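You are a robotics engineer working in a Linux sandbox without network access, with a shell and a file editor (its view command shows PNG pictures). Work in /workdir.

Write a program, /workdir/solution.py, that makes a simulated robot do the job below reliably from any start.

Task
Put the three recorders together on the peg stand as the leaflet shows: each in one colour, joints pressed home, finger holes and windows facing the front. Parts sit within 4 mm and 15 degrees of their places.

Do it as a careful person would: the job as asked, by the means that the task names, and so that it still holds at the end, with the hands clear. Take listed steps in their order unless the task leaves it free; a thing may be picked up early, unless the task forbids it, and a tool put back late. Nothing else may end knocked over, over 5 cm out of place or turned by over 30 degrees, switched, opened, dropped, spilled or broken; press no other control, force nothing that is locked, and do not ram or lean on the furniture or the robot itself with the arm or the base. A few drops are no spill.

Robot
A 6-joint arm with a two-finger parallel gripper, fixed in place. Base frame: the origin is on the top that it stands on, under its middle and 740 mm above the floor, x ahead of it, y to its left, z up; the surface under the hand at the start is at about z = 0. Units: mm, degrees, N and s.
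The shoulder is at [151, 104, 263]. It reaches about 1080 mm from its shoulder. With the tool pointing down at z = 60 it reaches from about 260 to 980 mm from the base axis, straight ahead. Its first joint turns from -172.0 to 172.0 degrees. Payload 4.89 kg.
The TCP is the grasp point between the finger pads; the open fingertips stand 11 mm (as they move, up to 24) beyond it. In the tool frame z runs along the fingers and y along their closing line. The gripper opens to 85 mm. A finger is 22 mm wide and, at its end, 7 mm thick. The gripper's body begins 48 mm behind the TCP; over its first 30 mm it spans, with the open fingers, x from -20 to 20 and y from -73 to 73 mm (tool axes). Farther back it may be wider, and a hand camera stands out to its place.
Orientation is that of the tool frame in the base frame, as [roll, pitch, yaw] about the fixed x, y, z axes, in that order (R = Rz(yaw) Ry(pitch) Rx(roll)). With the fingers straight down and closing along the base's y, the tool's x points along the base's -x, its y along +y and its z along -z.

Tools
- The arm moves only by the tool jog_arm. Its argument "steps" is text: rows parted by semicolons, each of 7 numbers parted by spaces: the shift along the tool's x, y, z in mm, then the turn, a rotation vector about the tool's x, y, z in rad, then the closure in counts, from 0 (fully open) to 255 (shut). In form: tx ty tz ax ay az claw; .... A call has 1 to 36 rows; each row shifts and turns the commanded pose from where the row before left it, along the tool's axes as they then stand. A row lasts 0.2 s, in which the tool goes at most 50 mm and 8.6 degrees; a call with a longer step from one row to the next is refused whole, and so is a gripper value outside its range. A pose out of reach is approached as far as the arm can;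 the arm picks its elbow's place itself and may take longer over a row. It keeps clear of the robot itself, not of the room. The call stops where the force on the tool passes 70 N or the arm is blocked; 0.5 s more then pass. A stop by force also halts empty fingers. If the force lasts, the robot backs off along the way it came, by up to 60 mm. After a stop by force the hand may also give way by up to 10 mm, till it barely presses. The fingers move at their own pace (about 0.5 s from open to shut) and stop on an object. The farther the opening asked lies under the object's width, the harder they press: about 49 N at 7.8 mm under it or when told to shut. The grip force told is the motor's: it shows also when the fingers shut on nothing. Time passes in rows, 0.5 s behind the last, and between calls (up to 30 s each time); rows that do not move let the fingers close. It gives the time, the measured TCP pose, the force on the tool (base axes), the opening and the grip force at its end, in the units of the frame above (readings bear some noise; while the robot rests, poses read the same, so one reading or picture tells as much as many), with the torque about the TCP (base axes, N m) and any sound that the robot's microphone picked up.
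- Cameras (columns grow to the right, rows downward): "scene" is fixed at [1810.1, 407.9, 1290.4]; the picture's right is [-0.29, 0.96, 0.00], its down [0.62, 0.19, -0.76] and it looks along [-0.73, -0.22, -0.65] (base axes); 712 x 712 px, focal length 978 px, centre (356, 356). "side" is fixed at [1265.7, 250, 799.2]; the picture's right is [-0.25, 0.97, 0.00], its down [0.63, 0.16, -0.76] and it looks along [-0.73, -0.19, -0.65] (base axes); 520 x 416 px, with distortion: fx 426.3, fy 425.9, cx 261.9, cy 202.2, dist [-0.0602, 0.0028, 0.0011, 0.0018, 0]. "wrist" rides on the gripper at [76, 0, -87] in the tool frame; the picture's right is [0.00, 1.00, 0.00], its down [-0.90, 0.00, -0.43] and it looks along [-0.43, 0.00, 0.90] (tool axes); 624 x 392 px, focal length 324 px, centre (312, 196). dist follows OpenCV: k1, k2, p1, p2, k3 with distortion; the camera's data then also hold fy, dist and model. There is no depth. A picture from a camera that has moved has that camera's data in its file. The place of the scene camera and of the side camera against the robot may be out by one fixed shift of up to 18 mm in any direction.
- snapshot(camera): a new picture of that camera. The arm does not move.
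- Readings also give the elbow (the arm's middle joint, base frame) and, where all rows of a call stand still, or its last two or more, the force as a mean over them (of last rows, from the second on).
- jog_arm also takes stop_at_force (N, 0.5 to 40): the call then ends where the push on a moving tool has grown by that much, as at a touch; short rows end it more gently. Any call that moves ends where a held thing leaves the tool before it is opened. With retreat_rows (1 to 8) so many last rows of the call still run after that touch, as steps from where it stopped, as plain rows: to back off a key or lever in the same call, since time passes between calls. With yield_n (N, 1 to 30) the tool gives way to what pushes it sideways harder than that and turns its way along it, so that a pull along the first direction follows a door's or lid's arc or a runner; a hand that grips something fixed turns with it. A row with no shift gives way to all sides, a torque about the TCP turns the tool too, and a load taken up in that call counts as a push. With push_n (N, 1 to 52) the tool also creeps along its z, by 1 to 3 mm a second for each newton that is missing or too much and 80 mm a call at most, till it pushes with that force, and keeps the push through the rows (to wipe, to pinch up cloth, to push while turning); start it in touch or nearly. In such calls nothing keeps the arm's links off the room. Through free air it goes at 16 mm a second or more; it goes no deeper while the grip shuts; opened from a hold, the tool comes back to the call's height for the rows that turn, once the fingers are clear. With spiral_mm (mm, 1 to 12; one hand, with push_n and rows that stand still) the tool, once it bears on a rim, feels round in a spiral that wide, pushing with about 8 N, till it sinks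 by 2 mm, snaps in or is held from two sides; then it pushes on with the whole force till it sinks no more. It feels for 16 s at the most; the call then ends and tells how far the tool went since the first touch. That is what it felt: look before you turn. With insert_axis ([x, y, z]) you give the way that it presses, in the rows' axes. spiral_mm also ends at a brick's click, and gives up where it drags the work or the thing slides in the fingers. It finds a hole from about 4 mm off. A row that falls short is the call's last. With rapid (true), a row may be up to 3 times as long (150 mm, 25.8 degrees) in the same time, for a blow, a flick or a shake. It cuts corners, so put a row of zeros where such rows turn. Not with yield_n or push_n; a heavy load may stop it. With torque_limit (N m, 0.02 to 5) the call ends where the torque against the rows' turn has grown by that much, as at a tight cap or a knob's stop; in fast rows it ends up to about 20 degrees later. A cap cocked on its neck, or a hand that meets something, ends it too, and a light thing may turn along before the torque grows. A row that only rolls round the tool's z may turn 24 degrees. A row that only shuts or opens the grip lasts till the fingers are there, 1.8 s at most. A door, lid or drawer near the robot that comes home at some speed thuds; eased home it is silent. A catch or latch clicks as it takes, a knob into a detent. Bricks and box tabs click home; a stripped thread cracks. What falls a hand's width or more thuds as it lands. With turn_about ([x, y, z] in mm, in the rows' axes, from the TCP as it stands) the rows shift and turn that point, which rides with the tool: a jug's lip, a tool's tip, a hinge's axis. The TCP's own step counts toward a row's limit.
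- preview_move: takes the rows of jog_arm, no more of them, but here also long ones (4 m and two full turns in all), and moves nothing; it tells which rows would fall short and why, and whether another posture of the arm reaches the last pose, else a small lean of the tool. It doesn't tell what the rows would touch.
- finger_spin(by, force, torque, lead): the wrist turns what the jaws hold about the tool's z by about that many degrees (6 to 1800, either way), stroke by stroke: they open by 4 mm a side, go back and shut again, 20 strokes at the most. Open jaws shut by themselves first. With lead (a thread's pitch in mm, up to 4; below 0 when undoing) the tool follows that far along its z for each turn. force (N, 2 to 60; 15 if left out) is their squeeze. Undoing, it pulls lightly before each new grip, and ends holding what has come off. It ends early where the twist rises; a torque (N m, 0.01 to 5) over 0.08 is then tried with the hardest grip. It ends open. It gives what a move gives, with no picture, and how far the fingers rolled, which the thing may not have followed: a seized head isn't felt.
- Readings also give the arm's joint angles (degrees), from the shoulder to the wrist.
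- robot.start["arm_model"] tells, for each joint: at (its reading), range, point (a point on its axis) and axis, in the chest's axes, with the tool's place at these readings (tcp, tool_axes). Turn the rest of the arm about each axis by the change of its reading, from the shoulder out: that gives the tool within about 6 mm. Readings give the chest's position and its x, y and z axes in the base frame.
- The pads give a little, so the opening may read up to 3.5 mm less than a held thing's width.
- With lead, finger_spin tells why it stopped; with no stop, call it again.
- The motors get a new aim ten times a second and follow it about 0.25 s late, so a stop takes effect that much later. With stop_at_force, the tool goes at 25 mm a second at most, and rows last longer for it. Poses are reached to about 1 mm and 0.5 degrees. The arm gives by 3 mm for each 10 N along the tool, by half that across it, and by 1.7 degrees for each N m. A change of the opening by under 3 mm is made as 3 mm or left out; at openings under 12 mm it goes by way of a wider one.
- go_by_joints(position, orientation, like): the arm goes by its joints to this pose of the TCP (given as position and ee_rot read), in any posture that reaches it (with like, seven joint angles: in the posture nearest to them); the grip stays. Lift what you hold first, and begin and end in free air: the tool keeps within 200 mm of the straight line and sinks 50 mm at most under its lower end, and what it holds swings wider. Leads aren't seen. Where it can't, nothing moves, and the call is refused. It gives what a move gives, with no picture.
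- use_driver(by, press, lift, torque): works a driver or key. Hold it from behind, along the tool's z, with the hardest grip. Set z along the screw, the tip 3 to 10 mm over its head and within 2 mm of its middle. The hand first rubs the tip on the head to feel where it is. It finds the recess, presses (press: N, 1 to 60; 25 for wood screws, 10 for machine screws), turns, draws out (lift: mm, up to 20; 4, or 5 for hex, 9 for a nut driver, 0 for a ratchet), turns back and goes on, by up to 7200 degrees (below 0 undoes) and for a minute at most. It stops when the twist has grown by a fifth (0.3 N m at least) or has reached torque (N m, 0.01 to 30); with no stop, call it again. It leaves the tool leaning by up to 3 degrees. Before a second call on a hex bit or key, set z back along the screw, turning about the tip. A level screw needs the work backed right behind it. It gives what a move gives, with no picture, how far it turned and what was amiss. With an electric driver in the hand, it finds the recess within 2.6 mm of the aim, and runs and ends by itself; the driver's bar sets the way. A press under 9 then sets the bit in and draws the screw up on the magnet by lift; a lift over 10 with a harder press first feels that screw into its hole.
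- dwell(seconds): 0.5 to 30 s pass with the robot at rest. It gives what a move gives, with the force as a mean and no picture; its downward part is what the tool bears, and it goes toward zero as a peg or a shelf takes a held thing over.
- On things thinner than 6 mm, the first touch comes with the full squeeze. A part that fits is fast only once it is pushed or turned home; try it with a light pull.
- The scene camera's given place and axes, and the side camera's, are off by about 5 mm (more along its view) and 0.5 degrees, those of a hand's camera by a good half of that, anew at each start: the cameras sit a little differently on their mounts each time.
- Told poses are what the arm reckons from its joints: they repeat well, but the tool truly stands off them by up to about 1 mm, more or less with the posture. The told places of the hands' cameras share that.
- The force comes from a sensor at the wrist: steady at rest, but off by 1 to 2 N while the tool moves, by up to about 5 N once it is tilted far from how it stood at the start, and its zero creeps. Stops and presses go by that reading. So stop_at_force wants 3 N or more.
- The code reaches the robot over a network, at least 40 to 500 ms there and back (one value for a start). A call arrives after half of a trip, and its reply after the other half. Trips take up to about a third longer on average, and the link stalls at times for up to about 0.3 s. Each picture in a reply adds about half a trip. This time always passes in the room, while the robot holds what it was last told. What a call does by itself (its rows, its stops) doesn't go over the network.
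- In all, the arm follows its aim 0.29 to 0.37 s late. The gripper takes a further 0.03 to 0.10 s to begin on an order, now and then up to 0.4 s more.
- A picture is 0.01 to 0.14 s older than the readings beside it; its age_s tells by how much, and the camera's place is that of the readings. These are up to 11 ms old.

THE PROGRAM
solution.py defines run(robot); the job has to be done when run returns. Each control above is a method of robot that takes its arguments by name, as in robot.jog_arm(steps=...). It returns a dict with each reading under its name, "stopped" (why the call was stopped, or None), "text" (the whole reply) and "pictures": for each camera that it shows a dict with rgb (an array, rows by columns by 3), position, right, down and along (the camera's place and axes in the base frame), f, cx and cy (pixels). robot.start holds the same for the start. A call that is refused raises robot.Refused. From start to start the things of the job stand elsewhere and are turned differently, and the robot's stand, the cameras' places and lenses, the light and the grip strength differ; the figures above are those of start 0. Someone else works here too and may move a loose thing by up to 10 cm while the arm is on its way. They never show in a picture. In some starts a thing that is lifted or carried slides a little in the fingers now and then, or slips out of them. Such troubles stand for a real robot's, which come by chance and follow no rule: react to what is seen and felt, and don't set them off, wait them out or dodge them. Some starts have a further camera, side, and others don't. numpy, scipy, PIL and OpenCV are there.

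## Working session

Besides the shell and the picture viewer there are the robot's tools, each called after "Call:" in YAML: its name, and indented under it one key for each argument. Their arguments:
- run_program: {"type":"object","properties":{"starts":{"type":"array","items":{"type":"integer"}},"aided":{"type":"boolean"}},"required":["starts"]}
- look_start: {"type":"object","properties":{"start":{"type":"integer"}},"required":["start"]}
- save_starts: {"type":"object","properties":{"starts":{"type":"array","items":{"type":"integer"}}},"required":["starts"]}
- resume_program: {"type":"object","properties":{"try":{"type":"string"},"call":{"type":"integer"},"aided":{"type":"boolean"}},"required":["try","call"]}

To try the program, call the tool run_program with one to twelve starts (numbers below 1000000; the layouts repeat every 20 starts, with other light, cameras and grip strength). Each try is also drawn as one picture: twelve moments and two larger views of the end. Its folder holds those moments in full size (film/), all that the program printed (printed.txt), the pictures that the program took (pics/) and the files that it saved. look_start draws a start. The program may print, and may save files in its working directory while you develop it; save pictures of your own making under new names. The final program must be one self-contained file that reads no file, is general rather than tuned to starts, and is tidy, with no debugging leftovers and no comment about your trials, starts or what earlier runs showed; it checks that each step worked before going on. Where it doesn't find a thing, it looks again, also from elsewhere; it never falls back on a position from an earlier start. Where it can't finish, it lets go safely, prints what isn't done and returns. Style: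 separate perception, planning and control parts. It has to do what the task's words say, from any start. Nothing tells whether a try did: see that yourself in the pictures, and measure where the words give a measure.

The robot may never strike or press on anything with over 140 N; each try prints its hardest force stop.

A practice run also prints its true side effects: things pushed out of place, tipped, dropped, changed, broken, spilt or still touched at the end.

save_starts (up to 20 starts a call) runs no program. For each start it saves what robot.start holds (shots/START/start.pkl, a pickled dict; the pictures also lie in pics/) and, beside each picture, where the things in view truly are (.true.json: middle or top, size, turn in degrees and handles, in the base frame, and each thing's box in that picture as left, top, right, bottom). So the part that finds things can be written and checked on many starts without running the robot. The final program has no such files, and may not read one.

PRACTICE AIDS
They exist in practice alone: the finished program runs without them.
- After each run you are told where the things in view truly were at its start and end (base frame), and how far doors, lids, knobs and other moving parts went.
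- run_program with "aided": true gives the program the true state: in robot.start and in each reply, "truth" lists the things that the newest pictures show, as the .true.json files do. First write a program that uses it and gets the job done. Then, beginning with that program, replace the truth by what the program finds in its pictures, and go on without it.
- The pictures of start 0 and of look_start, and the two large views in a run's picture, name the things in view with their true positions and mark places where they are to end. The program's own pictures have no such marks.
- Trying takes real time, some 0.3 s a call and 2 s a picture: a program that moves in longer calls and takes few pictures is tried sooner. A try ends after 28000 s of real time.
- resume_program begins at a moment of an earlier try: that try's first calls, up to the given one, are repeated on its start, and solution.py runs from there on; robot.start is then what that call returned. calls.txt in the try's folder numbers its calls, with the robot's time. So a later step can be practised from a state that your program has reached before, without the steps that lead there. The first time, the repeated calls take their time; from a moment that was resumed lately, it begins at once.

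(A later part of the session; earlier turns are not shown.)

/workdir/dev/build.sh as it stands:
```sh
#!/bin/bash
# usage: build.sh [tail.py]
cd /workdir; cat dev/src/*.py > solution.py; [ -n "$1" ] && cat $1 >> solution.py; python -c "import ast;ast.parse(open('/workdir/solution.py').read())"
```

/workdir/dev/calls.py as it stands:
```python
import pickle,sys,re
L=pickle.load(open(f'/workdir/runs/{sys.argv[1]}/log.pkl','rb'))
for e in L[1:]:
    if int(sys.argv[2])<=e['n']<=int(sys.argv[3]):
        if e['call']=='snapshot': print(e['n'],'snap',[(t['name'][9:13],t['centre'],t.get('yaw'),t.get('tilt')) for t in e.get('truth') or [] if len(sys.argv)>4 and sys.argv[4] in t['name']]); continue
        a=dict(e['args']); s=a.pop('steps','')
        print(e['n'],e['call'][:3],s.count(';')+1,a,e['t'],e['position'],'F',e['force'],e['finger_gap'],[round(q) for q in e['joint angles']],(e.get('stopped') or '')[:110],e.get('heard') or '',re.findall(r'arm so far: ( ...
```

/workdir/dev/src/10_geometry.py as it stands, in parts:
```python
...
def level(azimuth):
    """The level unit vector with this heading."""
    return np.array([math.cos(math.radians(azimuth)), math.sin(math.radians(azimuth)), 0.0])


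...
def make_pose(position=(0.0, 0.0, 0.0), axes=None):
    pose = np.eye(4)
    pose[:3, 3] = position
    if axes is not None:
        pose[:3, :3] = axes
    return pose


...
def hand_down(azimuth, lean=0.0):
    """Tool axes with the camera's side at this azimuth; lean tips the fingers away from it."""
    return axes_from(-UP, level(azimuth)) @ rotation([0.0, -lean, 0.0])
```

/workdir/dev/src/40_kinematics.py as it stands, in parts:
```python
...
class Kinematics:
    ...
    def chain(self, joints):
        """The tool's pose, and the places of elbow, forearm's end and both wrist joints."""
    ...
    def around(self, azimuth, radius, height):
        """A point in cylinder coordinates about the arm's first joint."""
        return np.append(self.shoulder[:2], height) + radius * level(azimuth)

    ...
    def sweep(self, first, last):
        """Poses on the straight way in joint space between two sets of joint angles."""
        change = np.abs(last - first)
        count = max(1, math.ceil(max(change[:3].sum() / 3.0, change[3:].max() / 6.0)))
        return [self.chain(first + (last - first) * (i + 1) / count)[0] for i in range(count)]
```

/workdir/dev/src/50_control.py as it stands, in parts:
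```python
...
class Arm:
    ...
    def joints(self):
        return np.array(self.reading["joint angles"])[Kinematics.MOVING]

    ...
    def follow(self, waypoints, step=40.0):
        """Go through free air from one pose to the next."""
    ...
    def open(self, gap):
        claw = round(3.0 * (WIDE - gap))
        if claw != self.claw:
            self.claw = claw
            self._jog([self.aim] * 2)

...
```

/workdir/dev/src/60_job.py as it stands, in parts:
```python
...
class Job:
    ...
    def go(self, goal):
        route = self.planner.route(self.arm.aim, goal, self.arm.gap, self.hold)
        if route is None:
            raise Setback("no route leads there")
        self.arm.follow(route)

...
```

Call:
run_program:
  starts: [19,39,59]
  aided: true

```text
start 19: the program crashed; ended at 179 s after 62 calls; force stops 0; side effects: wp chart was pushed out of place; wp chart is still touched; picture: runs/018_start19/film.png
truly, at the start (base frame, mm): recorder peg stand middle [612.0, 26.0, 49.0], turned 134.0 degrees; recorder foot joint middle [720.0, 219.0, 43.0], turned -20.0 degrees; recorder foot joint middle [562.0, -192.0, 43.0], turned 110.0 degrees; recorder foot joint middle [607.0, -138.0, 43.0], turned 15.0 degrees; recorder middle joint middle [574.0, -293.0, 96.0], turned 80.0 degrees; recorder head joint middle [664.0, -186.0, 76.0], turned 100.0 degrees; recorder middle joint middle [871.0, 266.0, 96.0], turned 90.0 degrees; recorder head joint middle [781.0, 141.0, 25.0], turned -102.0 degrees; recorder middle joint middle [619.0, -239.0, 96.0], turned -5.0 degrees; recorder head joint middle [770.0, 268.0, 76.0], turned 5.0 degrees; leaflet middle [422.0, 230.0, 133.0], turned 45.0 degrees; patch chart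 middle [231.0, 361.0, 170.0], turned -135.0 degrees; drying board middle [796.0, 242.0, 21.0], turned 45.0 degrees
truly, at the end (base frame, mm): recorder peg stand middle [612.0, 26.0, 49.0], turned 134.0 degrees; recorder foot joint middle [720.0, 219.0, 43.0], turned -20.0 degrees; recorder foot joint middle [562.0, -192.0, 43.0], turned 110.0 degrees; recorder foot joint middle [607.0, -138.0, 43.0], turned 15.0 degrees; recorder middle joint middle [574.0, -293.0, 96.0], turned 80.0 degrees; recorder head joint middle [664.0, -186.0, 76.0], turned 100.0 degrees; recorder middle joint middle [871.0, 266.0, 96.0], turned 90.0 degrees; recorder head joint middle [781.0, 141.0, 25.0], turned -102.0 degrees; recorder middle joint middle [619.0, -239.0, 96.0], turned -5.0 degrees; recorder head joint middle [770.0, 268.0, 76.0], turned 5.0 degrees
Traceback (most recent call last):
  File "solution.py", line 2004, in run
    for q2 in range(20, 61, 5): to(post(11, q2)); to(post(11, 10), f'lean {q2} at 11')
                                ~~^^^^^^^^^^^^^^
  File "solution.py", line 1990, in to
    arm.follow(K.sweep(K.joints(arm.aim, -20), np.array(goal, float)))
    ~~~~~~~~~~^^^^^^^^^^^^^^^^^^^^^^^^^^^^^^^^^^^^^^^^^^^^^^^^^^^^^^^^
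  File "solution.py", line 1551, in follow
    raise Setback(f"the arm was stopped ({self.reading['stopped']})")
<run_path>.Setback: the arm was stopped (stopped in row 8: the arm was blocked (upper arm on something outside); the commanded pose is now the measured one)

start 39: the program crashed; ended at 226 s after 75 calls; force stops 0; side effects: wp chart was pushed out of place; wp chart is still touched; picture: runs/018_start39/film.png
truly, at the start (base frame, mm): recorder peg stand middle [612.0, 26.0, 49.0], turned 134.0 degrees; recorder foot joint middle [720.0, 219.0, 43.0], turned -20.0 degrees; recorder foot joint middle [562.0, -192.0, 43.0], turned 110.0 degrees; recorder foot joint middle [607.0, -138.0, 43.0], turned 15.0 degrees; recorder middle joint middle [574.0, -293.0, 96.0], turned 80.0 degrees; recorder head joint middle [664.0, -186.0, 76.0], turned 100.0 degrees; recorder middle joint middle [871.0, 266.0, 96.0], turned 90.0 degrees; recorder head joint middle [781.0, 141.0, 25.0], turned -102.0 degrees; recorder middle joint middle [619.0, -239.0, 96.0], turned -5.0 degrees; recorder head joint middle [770.0, 268.0, 76.0], turned 5.0 degrees; leaflet middle [422.0, 230.0, 133.0], turned 45.0 degrees; patch chart middle [231.0, 361.0, 170.0], turned -135.0 degrees; drying board middle [796.0, 242.0, 21.0], turned 45.0 degrees
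truly, at the end (base frame, mm): recorder peg stand middle [612.0, 26.0, 49.0], turned 134.0 degrees; recorder foot joint middle [720.0, 219.0, 43.0], turned -20.0 degrees; recorder foot joint middle [562.0, -192.0, 43.0], turned 110.0 degrees; recorder foot joint middle [607.0, -138.0, 43.0], turned 15.0 degrees; recorder middle joint middle [574.0, -293.0, 96.0], turned 80.0 degrees; recorder head joint middle [664.0, -186.0, 76.0], turned 100.0 degrees; recorder middle joint middle [871.0, 266.0, 96.0], turned 90.0 degrees; recorder head joint middle [781.0, 141.0, 25.0], turned -102.0 degrees; recorder middle joint middle [619.0, -239.0, 96.0], turned -5.0 degrees; recorder head joint middle [770.0, 268.0, 76.0], turned 5.0 degrees
Traceback (most recent call last):
  File "solution.py", line 2004, in run
    for q2 in range(20, 61, 5): to(post(11, q2)); to(post(11, 10), f'lean {q2} at 11')
                                ~~^^^^^^^^^^^^^^
  File "solution.py", line 1990, in to
    arm.follow(K.sweep(K.joints(arm.aim, -20), np.array(goal, float)))
    ~~~~~~~~~~^^^^^^^^^^^^^^^^^^^^^^^^^^^^^^^^^^^^^^^^^^^^^^^^^^^^^^^^
  File "solution.py", line 1551, in follow
    raise Setback(f"the arm was stopped ({self.reading['stopped']})")
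<run_path>.Setback: the arm was stopped (stopped in row 8: the arm was blocked (upper arm on something outside); the commanded pose is now the measured one)

start 59: the program crashed; ended at 158 s after 49 calls; force stops 0; side effects: wp chart was pushed out of place; wp yellow lead a was pushed out of place; wp chart is still touched; picture: runs/018_start59/film.png
truly, at the start (base frame, mm): recorder peg stand middle [612.0, 26.0, 49.0], turned 134.0 degrees; recorder foot joint middle [720.0, 218.0, 43.0], turned -20.0 degrees; recorder foot joint middle [562.0, -192.0, 43.0], turned 110.0 degrees; recorder foot joint middle [607.0, -138.0, 43.0], turned 15.0 degrees; recorder middle joint middle [574.0, -293.0, 96.0], turned 80.0 degrees; recorder head joint middle [664.0, -186.0, 76.0], turned 100.0 degrees; recorder middle joint middle [871.0, 266.0, 96.0], turned 90.0 degrees; recorder head joint middle [781.0, 141.0, 25.0], turned -102.0 degrees; recorder middle joint middle [619.0, -239.0, 96.0], turned -5.0 degrees; recorder head joint middle [770.0, 268.0, 76.0], turned 5.0 degrees; leaflet middle [422.0, 229.0, 133.0], turned 45.0 degrees; patch chart middle [231.0, 361.0, 170.0], turned -135.0 degrees; patch bay middle [81.0, 428.0, 50.0], turned -135.0 degrees
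truly, at the end (base frame, mm): recorder peg stand middle [612.0, 26.0, 49.0], turned 134.0 degrees; recorder foot joint middle [720.0, 218.0, 43.0], turned -20.0 degrees; recorder foot joint middle [562.0, -192.0, 43.0], turned 110.0 degrees; recorder foot joint middle [607.0, -138.0, 43.0], turned 15.0 degrees; recorder middle joint middle [574.0, -293.0, 96.0], turned 80.0 degrees; recorder head joint middle [664.0, -186.0, 76.0], turned 100.0 degrees; recorder middle joint middle [871.0, 266.0, 96.0], turned 90.0 degrees; recorder head joint middle [781.0, 141.0, 25.0], turned -102.0 degrees; recorder middle joint middle [619.0, -239.0, 96.0], turned -5.0 degrees; recorder head joint middle [770.0, 268.0, 76.0], turned 5.0 degrees
Traceback (most recent call last):
  File "solution.py", line 2004, in run
    for q2 in range(20, 61, 5): to(post(11, q2)); to(post(11, 10), f'lean {q2} at 11')
                                ~~^^^^^^^^^^^^^^
  File "solution.py", line 1990, in to
    arm.follow(K.sweep(K.joints(arm.aim, -20), np.array(goal, float)))
    ~~~~~~~~~~^^^^^^^^^^^^^^^^^^^^^^^^^^^^^^^^^^^^^^^^^^^^^^^^^^^^^^^^
  File "solution.py", line 1551, in follow
    raise Setback(f"the arm was stopped ({self.reading['stopped']})")
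<run_path>.Setback: the arm was stopped (stopped in row 8: the arm was blocked (upper arm on something outside); the commanded pose is now the measured one)
```

```bash
cd /workdir; tail -n 30 runs/018_start*/log.txt | sed -e 's/  */ /g'
```

```text
==> runs/018_start19/log.txt <==
lean 10 [0. 0. 0.] y0.0 T0
after swing [55. 12. 0.] y6.0 T0
lean 55 at 11 [57. 14. 0.] y6.0 T0

==> runs/018_start39/log.txt <==
lean 10 [0. 0. 0.] y0.0 T0
after swing [63. 7. 0.] y8.0 T0
lean 55 at 11 [63. 8. 0.] y8.0 T0

==> runs/018_start59/log.txt <==
lean 10 [0. 0. 0.] y0.0 T0
after swing [53. 12. 0.] y6.0 T0
lean 55 at 11 [56. 16. 0.] y6.0 T0
```

```bash
cd /workdir
python dev/calls.py 014_start39 134 266 | awk -F'[][]' '{split($6,a,","); if (a[2]+0>48) print $1,$2,$6}' | cut -c1-140 | tail -4; cat > dev/x_cards.py <<'EOF'


def run(robot):
    import pickle
    job = Job(robot); arm, K = job.arm, job.kinematics; log = [robot.start]; q = arm.joints.copy()
    def views():
        for out, order in ((400.0, 1), (650.0, -1)):
            for az in (q[0] + 180.0 + np.linspace(-135, 135, 4))[::order]:
                job.go(make_pose(K.around(q[0], out, 550.0) + K.side * level(q[0] + 90), hand_down(az)))
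                r = robot.snapshot(camera='wrist'); r['last'] = arm.reading; log.append(r)
    views()
    if q[0] > 10:
        a, b = np.array([q[0], 8, 62, 70, 90, -90.]), np.array([-45, 8, 62, 70, 90, -90.])
        job.go(K.chain(a)[0]); arm.follow(K.sweep(a, b), step=15.0)
        views()
    pickle.dump(log, open('log.pkl', 'wb')); print(' ' * 600)
EOF
dev/build.sh dev/x_cards.py
```

```text
228 jog 2 {} 532.9  871.8, 267.2, 133.1 9, 60, 0, 46, 105, 90, -146
229 jog 3 {} 534.3  871.9, 267.1, 141.0 9, 59, 0, 45, 104, 90, -146
230 dwe 1 {'seconds': 0.5} 535.4  871.9, 267.2, 141.0 9, 59, 0, 45, 104, 90, -146
231 jog 5 {} 537.2  872.1, 267.2, 177.8 9, 58, 0, 43, 100, 90, -146
```

Call:
run_program:
  starts: [6,7,12,13,19,39,10,3]
  aided: true

```text
start 6: the program ran to its end; ended at 102 s after 37 calls; force stops 0; side effects: none; picture: runs/019_start6/film.png
truly, at the start (base frame, mm): recorder peg stand middle [538.0, 161.0, 49.0], turned 26.0 degrees; recorder foot joint middle [718.0, 302.0, 43.0], turned -179.0 degrees; recorder foot joint middle [481.0, -113.0, 43.0], turned 108.0 degrees; recorder foot joint middle [528.0, -61.0, 43.0], turned 13.0 degrees; recorder middle joint middle [488.0, -215.0, 96.0], turned 78.0 degrees; recorder head joint middle [582.0, -111.0, 76.0], turned 98.0 degrees; recorder middle joint middle [867.0, 357.0, 96.0], turned 101.0 degrees; recorder head joint middle [788.0, 242.0, 76.0], turned 81.0 degrees; recorder middle joint middle [535.0, -163.0, 96.0], turned -7.0 degrees; recorder head joint middle [766.0, 341.0, 76.0], turned 16.0 degrees; leaflet middle [313.0, 270.0, 133.0], turned 46.0 degrees; patch chart middle [123.0, 457.0, 170.0], turned -135.0 degrees; drying board middle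 [797.0, 320.0, 21.0], turned 56.0 degrees
truly, at the end (base frame, mm): recorder peg stand middle [538.0, 161.0, 49.0], turned 26.0 degrees; recorder foot joint middle [718.0, 302.0, 43.0], turned -179.0 degrees; recorder foot joint middle [481.0, -113.0, 43.0], turned 108.0 degrees; recorder foot joint middle [528.0, -61.0, 43.0], turned 13.0 degrees; recorder middle joint middle [488.0, -215.0, 96.0], turned 78.0 degrees; recorder head joint middle [582.0, -111.0, 76.0], turned 98.0 degrees; recorder middle joint middle [867.0, 357.0, 96.0], turned 101.0 degrees; recorder head joint middle [788.0, 242.0, 76.0], turned 81.0 degrees; recorder middle joint middle [535.0, -163.0, 96.0], turned -7.0 degrees; recorder head joint middle [766.0, 341.0, 76.0], turned 16.0 degrees

start 7: the program ran to its end; ended at 104 s after 37 calls; force stops 0; side effects: none; picture: runs/019_start7/film.png
truly, at the start (base frame, mm): recorder peg stand middle [617.0, 78.0, 49.0], turned -39.0 degrees; recorder foot joint middle [793.0, 228.0, 43.0], turned -47.0 degrees; recorder foot joint middle [375.0, -142.0, 43.0], turned 116.0 degrees; recorder foot joint middle [414.0, -84.0, 43.0], turned 21.0 degrees; recorder middle joint middle [396.0, -242.0, 96.0], turned 86.0 degrees; recorder head joint middle [475.0, -126.0, 76.0], turned 106.0 degrees; recorder middle joint middle [949.0, 202.0, 96.0], turned 63.0 degrees; recorder head joint middle [795.0, 160.0, 25.0], turned -45.0 degrees; recorder middle joint middle [436.0, -184.0, 96.0], turned 1.0 degrees; recorder head joint middle [859.0, 250.0, 76.0], turned -22.0 degrees; leaflet middle [470.0, 319.0, 133.0], turned 48.0 degrees; patch chart middle [194.0, 386.0, 170.0], turned -135.0 degrees
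truly, at the end (base frame, mm): recorder peg stand middle [617.0, 78.0, 49.0], turned -39.0 degrees; recorder foot joint middle [793.0, 228.0, 43.0], turned -47.0 degrees; recorder foot joint middle [375.0, -142.0, 43.0], turned 116.0 degrees; recorder foot joint middle [414.0, -84.0, 43.0], turned 21.0 degrees; recorder middle joint middle [396.0, -242.0, 96.0], turned 86.0 degrees; recorder head joint middle [475.0, -126.0, 76.0], turned 106.0 degrees; recorder middle joint middle [949.0, 202.0, 96.0], turned 63.0 degrees; recorder head joint middle [795.0, 160.0, 25.0], turned -45.0 degrees; recorder middle joint middle [436.0, -184.0, 96.0], turned 1.0 degrees; recorder head joint middle [859.0, 250.0, 76.0], turned -22.0 degrees

start 12: the program ran to its end; ended at 102 s after 37 calls; force stops 0; side effects: none; picture: runs/019_start12/film.png
truly, at the start (base frame, mm): recorder peg stand middle [629.0, 94.0, 49.0], turned 3.0 degrees; recorder foot joint middle [727.0, 279.0, 43.0], turned -19.0 degrees; recorder foot joint middle [371.0, -135.0, 43.0], turned 127.0 degrees; recorder foot joint middle [399.0, -70.0, 43.0], turned 32.0 degrees; recorder middle joint middle [411.0, -228.0, 96.0], turned 97.0 degrees; recorder head joint middle [551.0, -155.0, 16.0], turned 139.0 degrees; recorder middle joint middle [878.0, 328.0, 96.0], turned 91.0 degrees; recorder head joint middle [780.0, 227.0, 76.0], turned 71.0 degrees; recorder middle joint middle [438.0, -164.0, 96.0], turned 12.0 degrees; recorder head joint middle [776.0, 329.0, 76.0], turned 6.0 degrees; leaflet middle [512.0, 365.0, 133.0], turned 40.0 degrees; patch chart middle [194.0, 386.0, 170.0], turned -135.0 degrees
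truly, at the end (base frame, mm): recorder peg stand middle [629.0, 94.0, 49.0], turned 3.0 degrees; recorder foot joint middle [727.0, 279.0, 43.0], turned -19.0 degrees; recorder foot joint middle [371.0, -135.0, 43.0], turned 127.0 degrees; recorder foot joint middle [399.0, -70.0, 43.0], turned 32.0 degrees; recorder middle joint middle [411.0, -228.0, 96.0], turned 97.0 degrees; recorder head joint middle [551.0, -155.0, 16.0], turned 139.0 degrees; recorder middle joint middle [878.0, 328.0, 96.0], turned 91.0 degrees; recorder head joint middle [780.0, 227.0, 76.0], turned 71.0 degrees; recorder middle joint middle [438.0, -164.0, 96.0], turned 12.0 degrees; recorder head joint middle [776.0, 329.0, 76.0], turned 6.0 degrees

start 13: the program ran to its end; ended at 108 s after 37 calls; force stops 0; side effects: none; picture: runs/019_start13/film.png
truly, at the start (base frame, mm): recorder peg stand middle [673.0, 72.0, 49.0], turned 146.0 degrees; recorder foot joint middle [768.0, 195.0, 43.0], turned -25.0 degrees; recorder foot joint middle [371.0, -44.0, 43.0], turned 93.0 degrees; recorder foot joint middle [429.0, -5.0, 43.0], turned -2.0 degrees; recorder middle joint middle [353.0, -144.0, 96.0], turned 63.0 degrees; recorder head joint middle [470.0, -67.0, 76.0], turned 83.0 degrees; recorder middle joint middle [923.0, 228.0, 96.0], turned 85.0 degrees; recorder head joint middle [816.0, 138.0, 76.0], turned 65.0 degrees; recorder middle joint middle [411.0, -106.0, 96.0], turned -22.0 degrees; recorder head joint middle [822.0, 240.0, 76.0], turned 0.0 degrees; leaflet middle [358.0, 211.0, 133.0], turned 44.0 degrees; patch chart middle [194.0, 386.0, 170.0], turned -135.0 degrees
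truly, at the end (base frame, mm): recorder peg stand middle [673.0, 72.0, 49.0], turned 146.0 degrees; recorder foot joint middle [768.0, 195.0, 43.0], turned -25.0 degrees; recorder foot joint middle [371.0, -44.0, 43.0], turned 93.0 degrees; recorder foot joint middle [429.0, -6.0, 43.0], turned -2.0 degrees; recorder middle joint middle [353.0, -144.0, 96.0], turned 63.0 degrees; recorder head joint middle [470.0, -67.0, 76.0], turned 83.0 degrees; recorder middle joint middle [923.0, 228.0, 96.0], turned 85.0 degrees; recorder head joint middle [816.0, 138.0, 76.0], turned 65.0 degrees; recorder middle joint middle [411.0, -106.0, 96.0], turned -22.0 degrees; recorder head joint middle [822.0, 240.0, 76.0], turned 0.0 degrees

start 19: the program ran to its end; ended at 110 s after 37 calls; force stops 0; side effects: wp chart was pushed out of place; picture: runs/019_start19/film.png
truly, at the start (base frame, mm): recorder peg stand middle [612.0, 26.0, 49.0], turned 134.0 degrees; recorder foot joint middle [720.0, 219.0, 43.0], turned -20.0 degrees; recorder foot joint middle [562.0, -192.0, 43.0], turned 110.0 degrees; recorder foot joint middle [607.0, -138.0, 43.0], turned 15.0 degrees; recorder middle joint middle [574.0, -293.0, 96.0], turned 80.0 degrees; recorder head joint middle [664.0, -186.0, 76.0], turned 100.0 degrees; recorder middle joint middle [871.0, 266.0, 96.0], turned 90.0 degrees; recorder head joint middle [781.0, 141.0, 25.0], turned -102.0 degrees; recorder middle joint middle [619.0, -239.0, 96.0], turned -5.0 degrees; recorder head joint middle [770.0, 268.0, 76.0], turned 5.0 degrees; leaflet middle [422.0, 230.0, 133.0], turned 45.0 degrees; patch chart middle [231.0, 361.0, 170.0], turned -135.0 degrees; drying board middle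 [796.0, 242.0, 21.0], turned 45.0 degrees
truly, at the end (base frame, mm): recorder peg stand middle [612.0, 26.0, 49.0], turned 134.0 degrees; recorder foot joint middle [720.0, 219.0, 43.0], turned -20.0 degrees; recorder foot joint middle [562.0, -192.0, 43.0], turned 110.0 degrees; recorder foot joint middle [607.0, -138.0, 43.0], turned 15.0 degrees; recorder middle joint middle [574.0, -293.0, 96.0], turned 80.0 degrees; recorder head joint middle [664.0, -186.0, 76.0], turned 100.0 degrees; recorder middle joint middle [871.0, 266.0, 96.0], turned 90.0 degrees; recorder head joint middle [781.0, 141.0, 25.0], turned -102.0 degrees; recorder middle joint middle [619.0, -239.0, 96.0], turned -5.0 degrees; recorder head joint middle [770.0, 268.0, 76.0], turned 5.0 degrees

start 39: the program ran to its end; ended at 107 s after 37 calls; force stops 0; side effects: wp chart was pushed out of place; picture: runs/019_start39/film.png
truly, at the start (base frame, mm): recorder peg stand middle [612.0, 26.0, 49.0], turned 134.0 degrees; recorder foot joint middle [720.0, 219.0, 43.0], turned -20.0 degrees; recorder foot joint middle [562.0, -192.0, 43.0], turned 110.0 degrees; recorder foot joint middle [607.0, -138.0, 43.0], turned 15.0 degrees; recorder middle joint middle [574.0, -293.0, 96.0], turned 80.0 degrees; recorder head joint middle [664.0, -186.0, 76.0], turned 100.0 degrees; recorder middle joint middle [871.0, 266.0, 96.0], turned 90.0 degrees; recorder head joint middle [781.0, 141.0, 25.0], turned -102.0 degrees; recorder middle joint middle [619.0, -239.0, 96.0], turned -5.0 degrees; recorder head joint middle [770.0, 268.0, 76.0], turned 5.0 degrees; leaflet middle [422.0, 230.0, 133.0], turned 45.0 degrees; patch chart middle [231.0, 361.0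, 170.0], turned -135.0 degrees; drying board middle [796.0, 242.0, 21.0], turned 45.0 degrees
truly, at the end (base frame, mm): recorder peg stand middle [612.0, 26.0, 49.0], turned 134.0 degrees; recorder foot joint middle [720.0, 219.0, 43.0], turned -20.0 degrees; recorder foot joint middle [562.0, -192.0, 43.0], turned 110.0 degrees; recorder foot joint middle [607.0, -138.0, 43.0], turned 15.0 degrees; recorder middle joint middle [574.0, -293.0, 96.0], turned 80.0 degrees; recorder head joint middle [664.0, -186.0, 76.0], turned 100.0 degrees; recorder middle joint middle [871.0, 266.0, 96.0], turned 90.0 degrees; recorder head joint middle [781.0, 141.0, 25.0], turned -102.0 degrees; recorder middle joint middle [619.0, -239.0, 96.0], turned -5.0 degrees; recorder head joint middle [770.0, 268.0, 76.0], turned 5.0 degrees

start 10: the program ran to its end; ended at 46 s after 17 calls; force stops 0; side effects: none; picture: runs/019_start10/film.png
truly, at the start (base frame, mm): recorder peg stand middle [423.0, -397.0, 49.0], turned 113.0 degrees; recorder foot joint middle [431.0, -161.0, 43.0], turned 28.0 degrees; recorder foot joint middle [431.0, -742.0, 43.0], turned 151.0 degrees; recorder foot joint middle [431.0, -672.0, 43.0], turned 56.0 degrees; recorder middle joint middle [506.0, -811.0, 96.0], turned 121.0 degrees; recorder head joint middle [505.0, -671.0, 76.0], turned 141.0 degrees; recorder middle joint middle [497.0, -17.0, 96.0], turned 138.0 degrees; recorder head joint middle [589.0, -156.0, 16.0], turned 178.0 degrees; recorder middle joint middle [505.0, -741.0, 96.0], turned 36.0 degrees; recorder head joint middle [296.0, -118.0, 16.0], turned -168.0 degrees; patch chart middle [-36.0, -490.0, 170.0], turned -90.0 degrees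; leaflet middle [185.0, -392.0, 133.0], turned 93.0 degrees
truly, at the end (base frame, mm): recorder peg stand middle [423.0, -397.0, 49.0], turned 113.0 degrees; recorder foot joint middle [431.0, -161.0, 43.0], turned 28.0 degrees; recorder foot joint middle [431.0, -742.0, 43.0], turned 151.0 degrees; recorder foot joint middle [431.0, -672.0, 43.0], turned 56.0 degrees; recorder middle joint middle [506.0, -811.0, 96.0], turned 121.0 degrees; recorder head joint middle [505.0, -671.0, 76.0], turned 141.0 degrees; recorder middle joint middle [497.0, -17.0, 96.0], turned 138.0 degrees; recorder head joint middle [589.0, -156.0, 16.0], turned 178.0 degrees; recorder middle joint middle [505.0, -741.0, 96.0], turned 36.0 degrees; recorder head joint middle [296.0, -118.0, 16.0], turned -168.0 degrees

start 3: the program ran to its end; ended at 48 s after 16 calls; force stops 0; side effects: none; picture: runs/019_start3/film.png
truly, at the start (base frame, mm): recorder peg stand middle [563.0, 130.0, 49.0], turned 153.0 degrees; recorder foot joint middle [619.0, 310.0, 43.0], turned -147.0 degrees; recorder foot joint middle [336.0, -95.0, 43.0], turned 119.0 degrees; recorder foot joint middle [372.0, -35.0, 43.0], turned 24.0 degrees; recorder middle joint middle [364.0, -193.0, 96.0], turned 89.0 degrees; recorder head joint middle [435.0, -73.0, 76.0], turned 109.0 degrees; recorder middle joint middle [762.0, 370.0, 96.0], turned 88.0 degrees; recorder head joint middle [649.0, 225.0, 15.0], turned -120.0 degrees; recorder middle joint middle [400.0, -133.0, 96.0], turned 4.0 degrees; recorder head joint middle [661.0, 376.0, 76.0], turned 3.0 degrees
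truly, at the end (base frame, mm): recorder peg stand middle [563.0, 130.0, 49.0], turned 153.0 degrees; recorder foot joint middle [619.0, 310.0, 43.0], turned -147.0 degrees; recorder foot joint middle [336.0, -95.0, 43.0], turned 119.0 degrees; recorder foot joint middle [372.0, -35.0, 43.0], turned 24.0 degrees; recorder middle joint middle [364.0, -193.0, 96.0], turned 89.0 degrees; recorder head joint middle [435.0, -73.0, 76.0], turned 109.0 degrees; recorder middle joint middle [762.0, 370.0, 96.0], turned 88.0 degrees; recorder head joint middle [649.0, 225.0, 15.0], turned -120.0 degrees; recorder middle joint middle [400.0, -133.0, 96.0], turned 4.0 degrees; recorder head joint middle [661.0, 376.0, 76.0], turned 3.0 degrees
```

```bash
cd /workdir && ls && wc -l dev/src/*
```

```text
dev
pics
runs
shots
solution.py
start0
  114 dev/src/10_geometry.py
  175 dev/src/20_models.py
  101 dev/src/30_view.py
  129 dev/src/32_stand.py
  184 dev/src/34_fit.py
  178 dev/src/36_detect.py
  244 dev/src/38_scene.py
   96 dev/src/40_kinematics.py
  247 dev/src/44_planner.py
  125 dev/src/50_control.py
  388 dev/src/60_job.py
 1981 total
```

```bash
cd /workdir && cat dev/src/60_job.py
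```

```text
# ======================================================================================
# The job
# ======================================================================================

ATTEMPTS = 7
PROBES = 14        # further places at which a joint that met the rim of its seat is offered
TURN_LIMIT = 9.0   # a recorder with a joint whose front is off by more is turned right
SHIFT_LIMIT = 2.8  # a joint that is farther off its seat is set right


class Job:
    def __init__(self, robot):
        self.arm = Arm(robot)
        self.scene = Scene()
        self.kinematics = Kinematics(robot.start)
        self.planner = Planner(self.kinematics, self.scene)
        self.troubles = (Setback, robot.Refused)
        self.hold = None

    # ---- Going and looking ----

    def go(self, goal):
        route = self.planner.route(self.arm.aim, goal, self.arm.gap, self.hold)
        if route is None:
            raise Setback("no route leads there")
        self.arm.follow(route)

    def reaches(self, viewpoint):
        """Try to go to a viewpoint; tells whether the camera got there."""
        if viewpoint is None:
            return False
        try:
            self.go(viewpoint)
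        except self.troubles:
            return False
        return True

    def look(self):
        view = View(self.arm.picture(), self.scene.mount, self.arm.pose, self.arm.gap)
        self.scene.take_in(view)
        return view

    def look_around(self, centre, height, offset, count=5):
        """Go round a place, beginning at the nearer end of the ring, and yield the pictures."""
        poses = self.planner.ring(centre, height, offset, count)
        ways = [abs(self.kinematics.joints(pose) - self.arm.joints).max() for pose in poses]
        for pose in poses if ways[:1] < ways[-1:] else reversed(poses):
            if self.reaches(self.planner.above(pose, self.arm.gap, self.hold)):
                yield self.look()

    def find_stand(self, near):
        for place in self.planner.stations(near):
            if any(view.dots >= 2 for view in self.look_around(place, 440.0, 0.0, 4)):
                return
        raise Setback("the peg stand is nowhere to be seen")

    def examine(self, centres, height=390.0):
        """Look at places from all sides, for boards, joints and free space."""
        self.arm.open(WIDE)
        views = [view for centre in centres for view in self.look_around(centre, height, height / 3)]
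        for centre in centres:
            self.scene.find_boards(centre, 300.0)
        self.scene.find_joints(centres)
        for view in views:
            self.scene.carve(view)

    def survey(self):
        scene = self.scene
        self.find_stand(self.arm.pose[:3, 3])
        views = list(self.look_around(scene.stand.pose[:3, 3], 400.0, 100.0))
        if sum(view.dots >= 2 for view in views) < 2:
            raise Setback("the peg stand does not show well")
        centre = scene.stand.pose[:3, 3]
        scene.space = FreeSpace(centre, views)
        scene.find_boards(centre, 620.0)
        scene.find_leaflet()
        examined = [centre]
        for spare in self.planner.stations(centre)[:7]:
            if scene.missing():
                boards = [pose[:3, 3] for pose in scene.boards
                          if cdist([pose[:3, 3]], examined).min() > 100.0]
                places = sorted(boards, key=self.kinematics.bearing) or [spare]
                self.examine(places)
                examined += places
        for view in views:
            scene.carve(view)

    def search(self, part):
        """Find a joint anew: from close by where it was last seen, then farther and farther off."""
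        scene = self.scene
        part.lose()
        scene.views = []
        first = (scene.stand.pose[:3, 3] if part.last_seen is None else part.last_seen) * [1, 1, 0]
        for place, height in [(first, 240.0)] + [(p, 390.0) for p in self.planner.stations(first)[:6]]:
            self.examine([place], height)
            if part.pose is not None:
                return
        raise Setback("it is nowhere to be seen")

    def find_front(self, part):
        """Look at a standing joint from the likeliest sides; tells whether its holes showed."""
        target = part.pose[:3, 3] + part.shape.marks[0][0] * UP
        untried = np.ones(len(FRONT_ANGLES), bool)
        while not part.front_known:
            promise = front_promise(part.evidence)
            if not untried.any():
                part.pose = spun(make_pose(part.pose[:3, 3]), FRONT_ANGLES[np.argmax(promise)])
                return False
            azimuth = FRONT_ANGLES[untried][np.argmax(promise[untried])]
            untried &= np.abs(wrap(FRONT_ANGLES - azimuth)) > 25.0
            if self.reaches(self.planner.close_view(target, azimuth, part)):
                self.confirm(part)
        return True

    def confirm(self, part):
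        """Check in a new picture that a loose joint is where it was, and refine its pose."""
        sight = self.scene.sight if part.upright else self.scene.sight_lying
        pose = sight(part, self.look())
        if pose is None:
            part.lose()
            raise Setback("it is no longer where it was")
        part.pose = pose

    # ---- Taking and leaving ----

    def approach(self, hold):
        """Bring the open fingers over a loose joint, with a look from high up and one from near."""
        part, planned = hold.part, hold.part.pose
        self.go(self.planner.above(hold.tool_for(planned), WIDE))
        self.arm.open(AJAR)
        for _ in range(2):
            self.confirm(part)
            if separation(part.pose, planned)[1] > 15.0:
                raise Setback("it is turned otherwise than it seemed")
            self.arm.follow([shifted(hold.tool_for(part.pose), hold.rise * UP)], step=25.0)

    def grip(self, hold):
        """From straight above: reach down round the joint and shut the fingers on it."""
        part, arm = hold.part, self.arm
        tool = hold.tool_for(part.pose)
        arm.settle(shifted(tool, hold.rise * UP))
        if arm.lower(hold.rise, 6.0, step=5.0):
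            self.planner.blocked.append(tool)
            raise Setback("the hand met something on its way down")
        arm.shut()
        self.scene.views = []
        if not 16.0 < arm.gap < 2 * part.shape.radius + 3.0:
            raise Setback("the fingers did not close on it")
        self.hold = Hold(part, centred(invert(arm.pose) @ part.pose))

    def take(self, hold):
        part, arm = hold.part, self.arm
        self.approach(hold)
        unloaded = arm.weigh()
        try:
            self.grip(hold)
        finally:
            part.lose()
        arm.follow([shifted(arm.aim, 8.0 * UP)], step=4.0)
        if unloaded - arm.weigh() > 3.0:
            arm.follow([shifted(arm.aim, -8.0 * UP)], step=4.0)
            self.hold = None
            raise Setback("something else comes up with it")
        arm.follow([shifted(arm.aim, 37.0 * UP)], step=12.0)

    def hover(self, pose):
        """Bring the held joint over a pose and see how it sits in the fingers."""
        self.go(self.planner.above(self.hold.tool_for(pose), self.arm.gap, self.hold))
        view = self.look()
        if not self.arm.holding:
            raise Setback("it slipped out of the fingers")
        self.scene.sight_held(self.hold, view)
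        return view

    def release(self, unloaded):
        """Let go of a joint that rests on something, and rise clear of it."""
        hold, arm = self.hold, self.arm
        arm.ease_off(unloaded)
        hold.part.pose = arm.pose @ hold.offset
        self.hold, self.scene.views = None, []
        arm.open(AJAR)
        arm.follow([shifted(arm.aim, hold.rise * UP)], step=15.0)

    def put_down(self):
        """Leave the held joint on a bare part of the table, standing if the hold allows it."""
        hold, arm = self.hold, self.arm
        pose = self.planner.standing_place(hold, hold.part.last_seen)
        if pose is None:
            pose = self.planner.lying_place(hold, hold.part.last_seen)
        if pose is None:
            raise Setback("there is no room to put it down")
        self.hover(pose)
        arm.settle(shifted(hold.tool_for(pose), 25.0 * UP))
        unloaded = arm.push
        if not arm.lower(40.0, 3.5, step=1.5) or not arm.holding:
            raise Setback("it did not meet the table")
        self.release(unloaded)
        hold.part.pose = pose

    def stand_up(self, part):
        """See to it that the joint is found and stands upright."""
        if self.hold is not None:
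            self.put_down()
        for _ in range(3):
            if part.pose is None or not part.upright:
                self.search(part)
            if part.upright:
                return
            hold = self.planner.righting_grasp(part)
            if hold is None:
                raise Setback("it lies where the hand cannot take it")
            self.take(hold)
            self.put_down()
        raise Setback("it does not stay upright")

    def fetch(self, part):
        self.stand_up(part)
        front_known = self.find_front(part)
        hold = self.planner.mounting_grasp(part)
        if hold is None:
            raise Setback("it stands where the hand cannot take it")
        self.take(hold)
        if not front_known:
            raise Setback("it has to stand elsewhere for its holes to show")
        self.hold.fits_seat = True

    # ---- Fitting ----

    def shortfall(self):
        """How far the held joint still is above its place, unless it has slid in the fingers."""
        return (self.arm.pose @ self.hold.offset)[2, 3] - self.hold.part.shape.home

    def enters(self, unloaded, force):
        """With the held joint in touch: whether it is in its seat's mouth or a push gets it in."""
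        entered = max(self.hold.part.shape.travel - 3.0, self.shortfall() - 4.5)
        for _ in range(8):
            if self.shortfall() < entered or self.arm.push - unloaded > force:
                break
            self.arm.bear_down(2.5)
        return self.shortfall() < entered

    def line_up(self):
        """Bring the held joint over its seat, and see there that the stand has not moved."""
        hold, scene = self.hold, self.scene
        if not self.hover(scene.seat(hold.part)).dots:
            self.find_stand(scene.stand.pose[:3, 3])
        if np.linalg.norm((hold.tool_for(scene.seat(hold.part)) - self.arm.pose)[:2, 3]) > 8.0:
            self.hover(scene.seat(hold.part))

    def engage(self):
        """Set the held joint into the mouth of its seat; gives the push read while unloaded.

        Where it meets the rim, it is lifted and set down a little aside, so that nothing is dragged.
        """
        hold, arm, shape = self.hold, self.arm, self.hold.part.shape
        seat, search = self.scene.seat(hold.part), MouthSearch(arm.pose)
        start = max(shape.travel, PEG_TOP - shape.home) + 25.0
        hold.misses += 1
        for force in [20.0] + [9.0] * PROBES:
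            arm.settle(shifted(hold.tool_for(seat), search.best() + start * UP))
            unloaded, wrench = arm.push, arm.wrench
            if not arm.lower(start - shape.travel + 14.0, 4.0) or not arm.holding:
                raise Setback("it did not meet its seat")
            if self.enters(unloaded, force):
                return unloaded
            end = (arm.pose @ hold.offset)[:3, 3]
            lever = arm.touch_point(wrench, end[2]) - end
            hint = 1.5 * lever / max(np.linalg.norm(lever), 9.0)
            search.miss((end - seat[:3, 3]) * [1, 1, 0], -hint if shape is MIDDLE else hint)
            start = self.shortfall() + 6.0
            arm.follow([shifted(arm.pose, 6.0 * UP)])
        raise Setback("it did not enter its seat")

    def press_home(self, unloaded):
        """Push the held joint down until it snaps in or will go no farther, and let go of it."""
        arm, part = self.arm, self.hold.part
        if not part.felt_home:
            arm.lower(max(self.shortfall(), 1.0), 25.0, step=5.0)
        for _ in range(40):
            part.felt_home |= arm.snapped
            firm = part.shape.firm if self.shortfall() < 2.0 else 58.0
            if part.felt_home or arm.push - unloaded > firm or not arm.holding:
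                break
            arm.bear_down(3.0)
        part.mounted = True
        self.release(unloaded)
        part.pose = self.scene.seat(part)

    def inspect(self, part):
        """A mounted joint's shift off its seat and its turn off the front, as far as they show."""
        target = self.scene.seat(part)[:3, 3] + part.shape.marks[0][0] * UP
        shift = None
        for side in (0, 30, -30):
            front = heading(self.scene.stand.pose[:3, 0])
            if self.reaches(self.planner.close_view(target, front + side, part)):
                seen, turn = self.scene.sight_mounted(part, self.look())
                shift = shift if seen is None else seen
                if turn is not None:
                    return shift, turn
        return shift, None

    def true_up(self, part):
        """Look at a newly mounted joint and those under it; press, right and turn what is amiss."""
        for _ in range(3):
            shifts, turns = zip(*[self.inspect(joint) for joint in self.scene.below(part) + [part]])
            if shifts[-1] is None and not part.felt_home:
                part.lose()
                raise Setback("it does not show on the stand")
            shift = np.zeros(3) if shifts[-1] is None else shifts[-1]
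            turns = [turn for turn in turns if turn is not None] or [0.0]
            twist = -(max(turns) + min(turns)) / 2 * (np.abs(turns).max() > TURN_LIMIT)
            if np.linalg.norm(shift) < SHIFT_LIMIT and abs(twist) < 3.0:
                return
            seat = self.scene.seat(part)
            part.pose = shifted(seat, shift)
            hold = self.planner.mounting_grasp(part)
            if hold is None:
                return
            self.go(self.planner.above(hold.tool_for(part.pose), self.arm.gap))
            self.arm.open(AJAR)
            unloaded = self.arm.push
            self.grip(hold)
            self.arm.follow([self.hold.tool_for(spun(shifted(seat, shift * UP), twist))])
            self.press_home(unloaded)

    def mount(self, part):
        hold = self.hold
        if not part.mounted:
            if hold is None or hold.part is not part or not hold.fits_seat or hold.misses > 1:
                self.fetch(part)
            self.line_up()
            self.press_home(self.engage())
        self.true_up(part)

    # ---- The whole ----

    def recover(self):
        """After a setback: rise out of any touch, and note a joint that has left the fingers."""
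        arm = self.arm
        if self.hold is not None and not arm.holding:
            self.hold.part.last_seen = arm.pose[:3, 3]
            self.hold = None
        with contextlib.suppress(*self.troubles):
            if self.hold is None:
                arm.open(max(AJAR, arm.gap))
            arm.follow([self.planner.above(arm.aim, arm.gap, self.hold)], step=15.0)

    def attempt(self, step, *parts):
        """Do a step, going back to it after setbacks; tells whether it was done."""
        for _ in range(ATTEMPTS):
            try:
                step(*parts)
                return True
            except self.troubles as trouble:
                print(*parts, trouble, sep=": ")
                self.recover()
        return False

    def assemble(self):
        scene = self.scene
        if not self.attempt(self.survey):
            return
        for shape in SHAPES:
            for part in scene.parts if shape is not FOOT else ():
                if part.pose is not None and not part.upright and self.planner.gets_harder(part):
                    self.attempt(self.stand_up, part)
            ready = [part for part in scene.parts if part.shape is shape
                     and all(lower.mounted for lower in scene.below(part))]
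            for part in sorted(ready, key=lambda part: part.pose is None or not part.upright):
                self.attempt(self.mount, part)

    def finish(self):
        """Leave whatever is still held, take the hand away and tell what is not done."""
        if self.hold is not None:
            self.attempt(lambda: self.hold is None or self.put_down())
        arm = self.arm
        self.reaches(self.kinematics.within_reach(shifted(arm.aim, (480.0 - arm.aim[2, 3]) * UP)))
        for part in self.scene.parts:
            if not part.mounted:
                print(f"Not done: the {part} is not on the stand.")


def run(robot):
    job = Job(robot)
    try:
        job.assemble()
    finally:
        job.finish()
```

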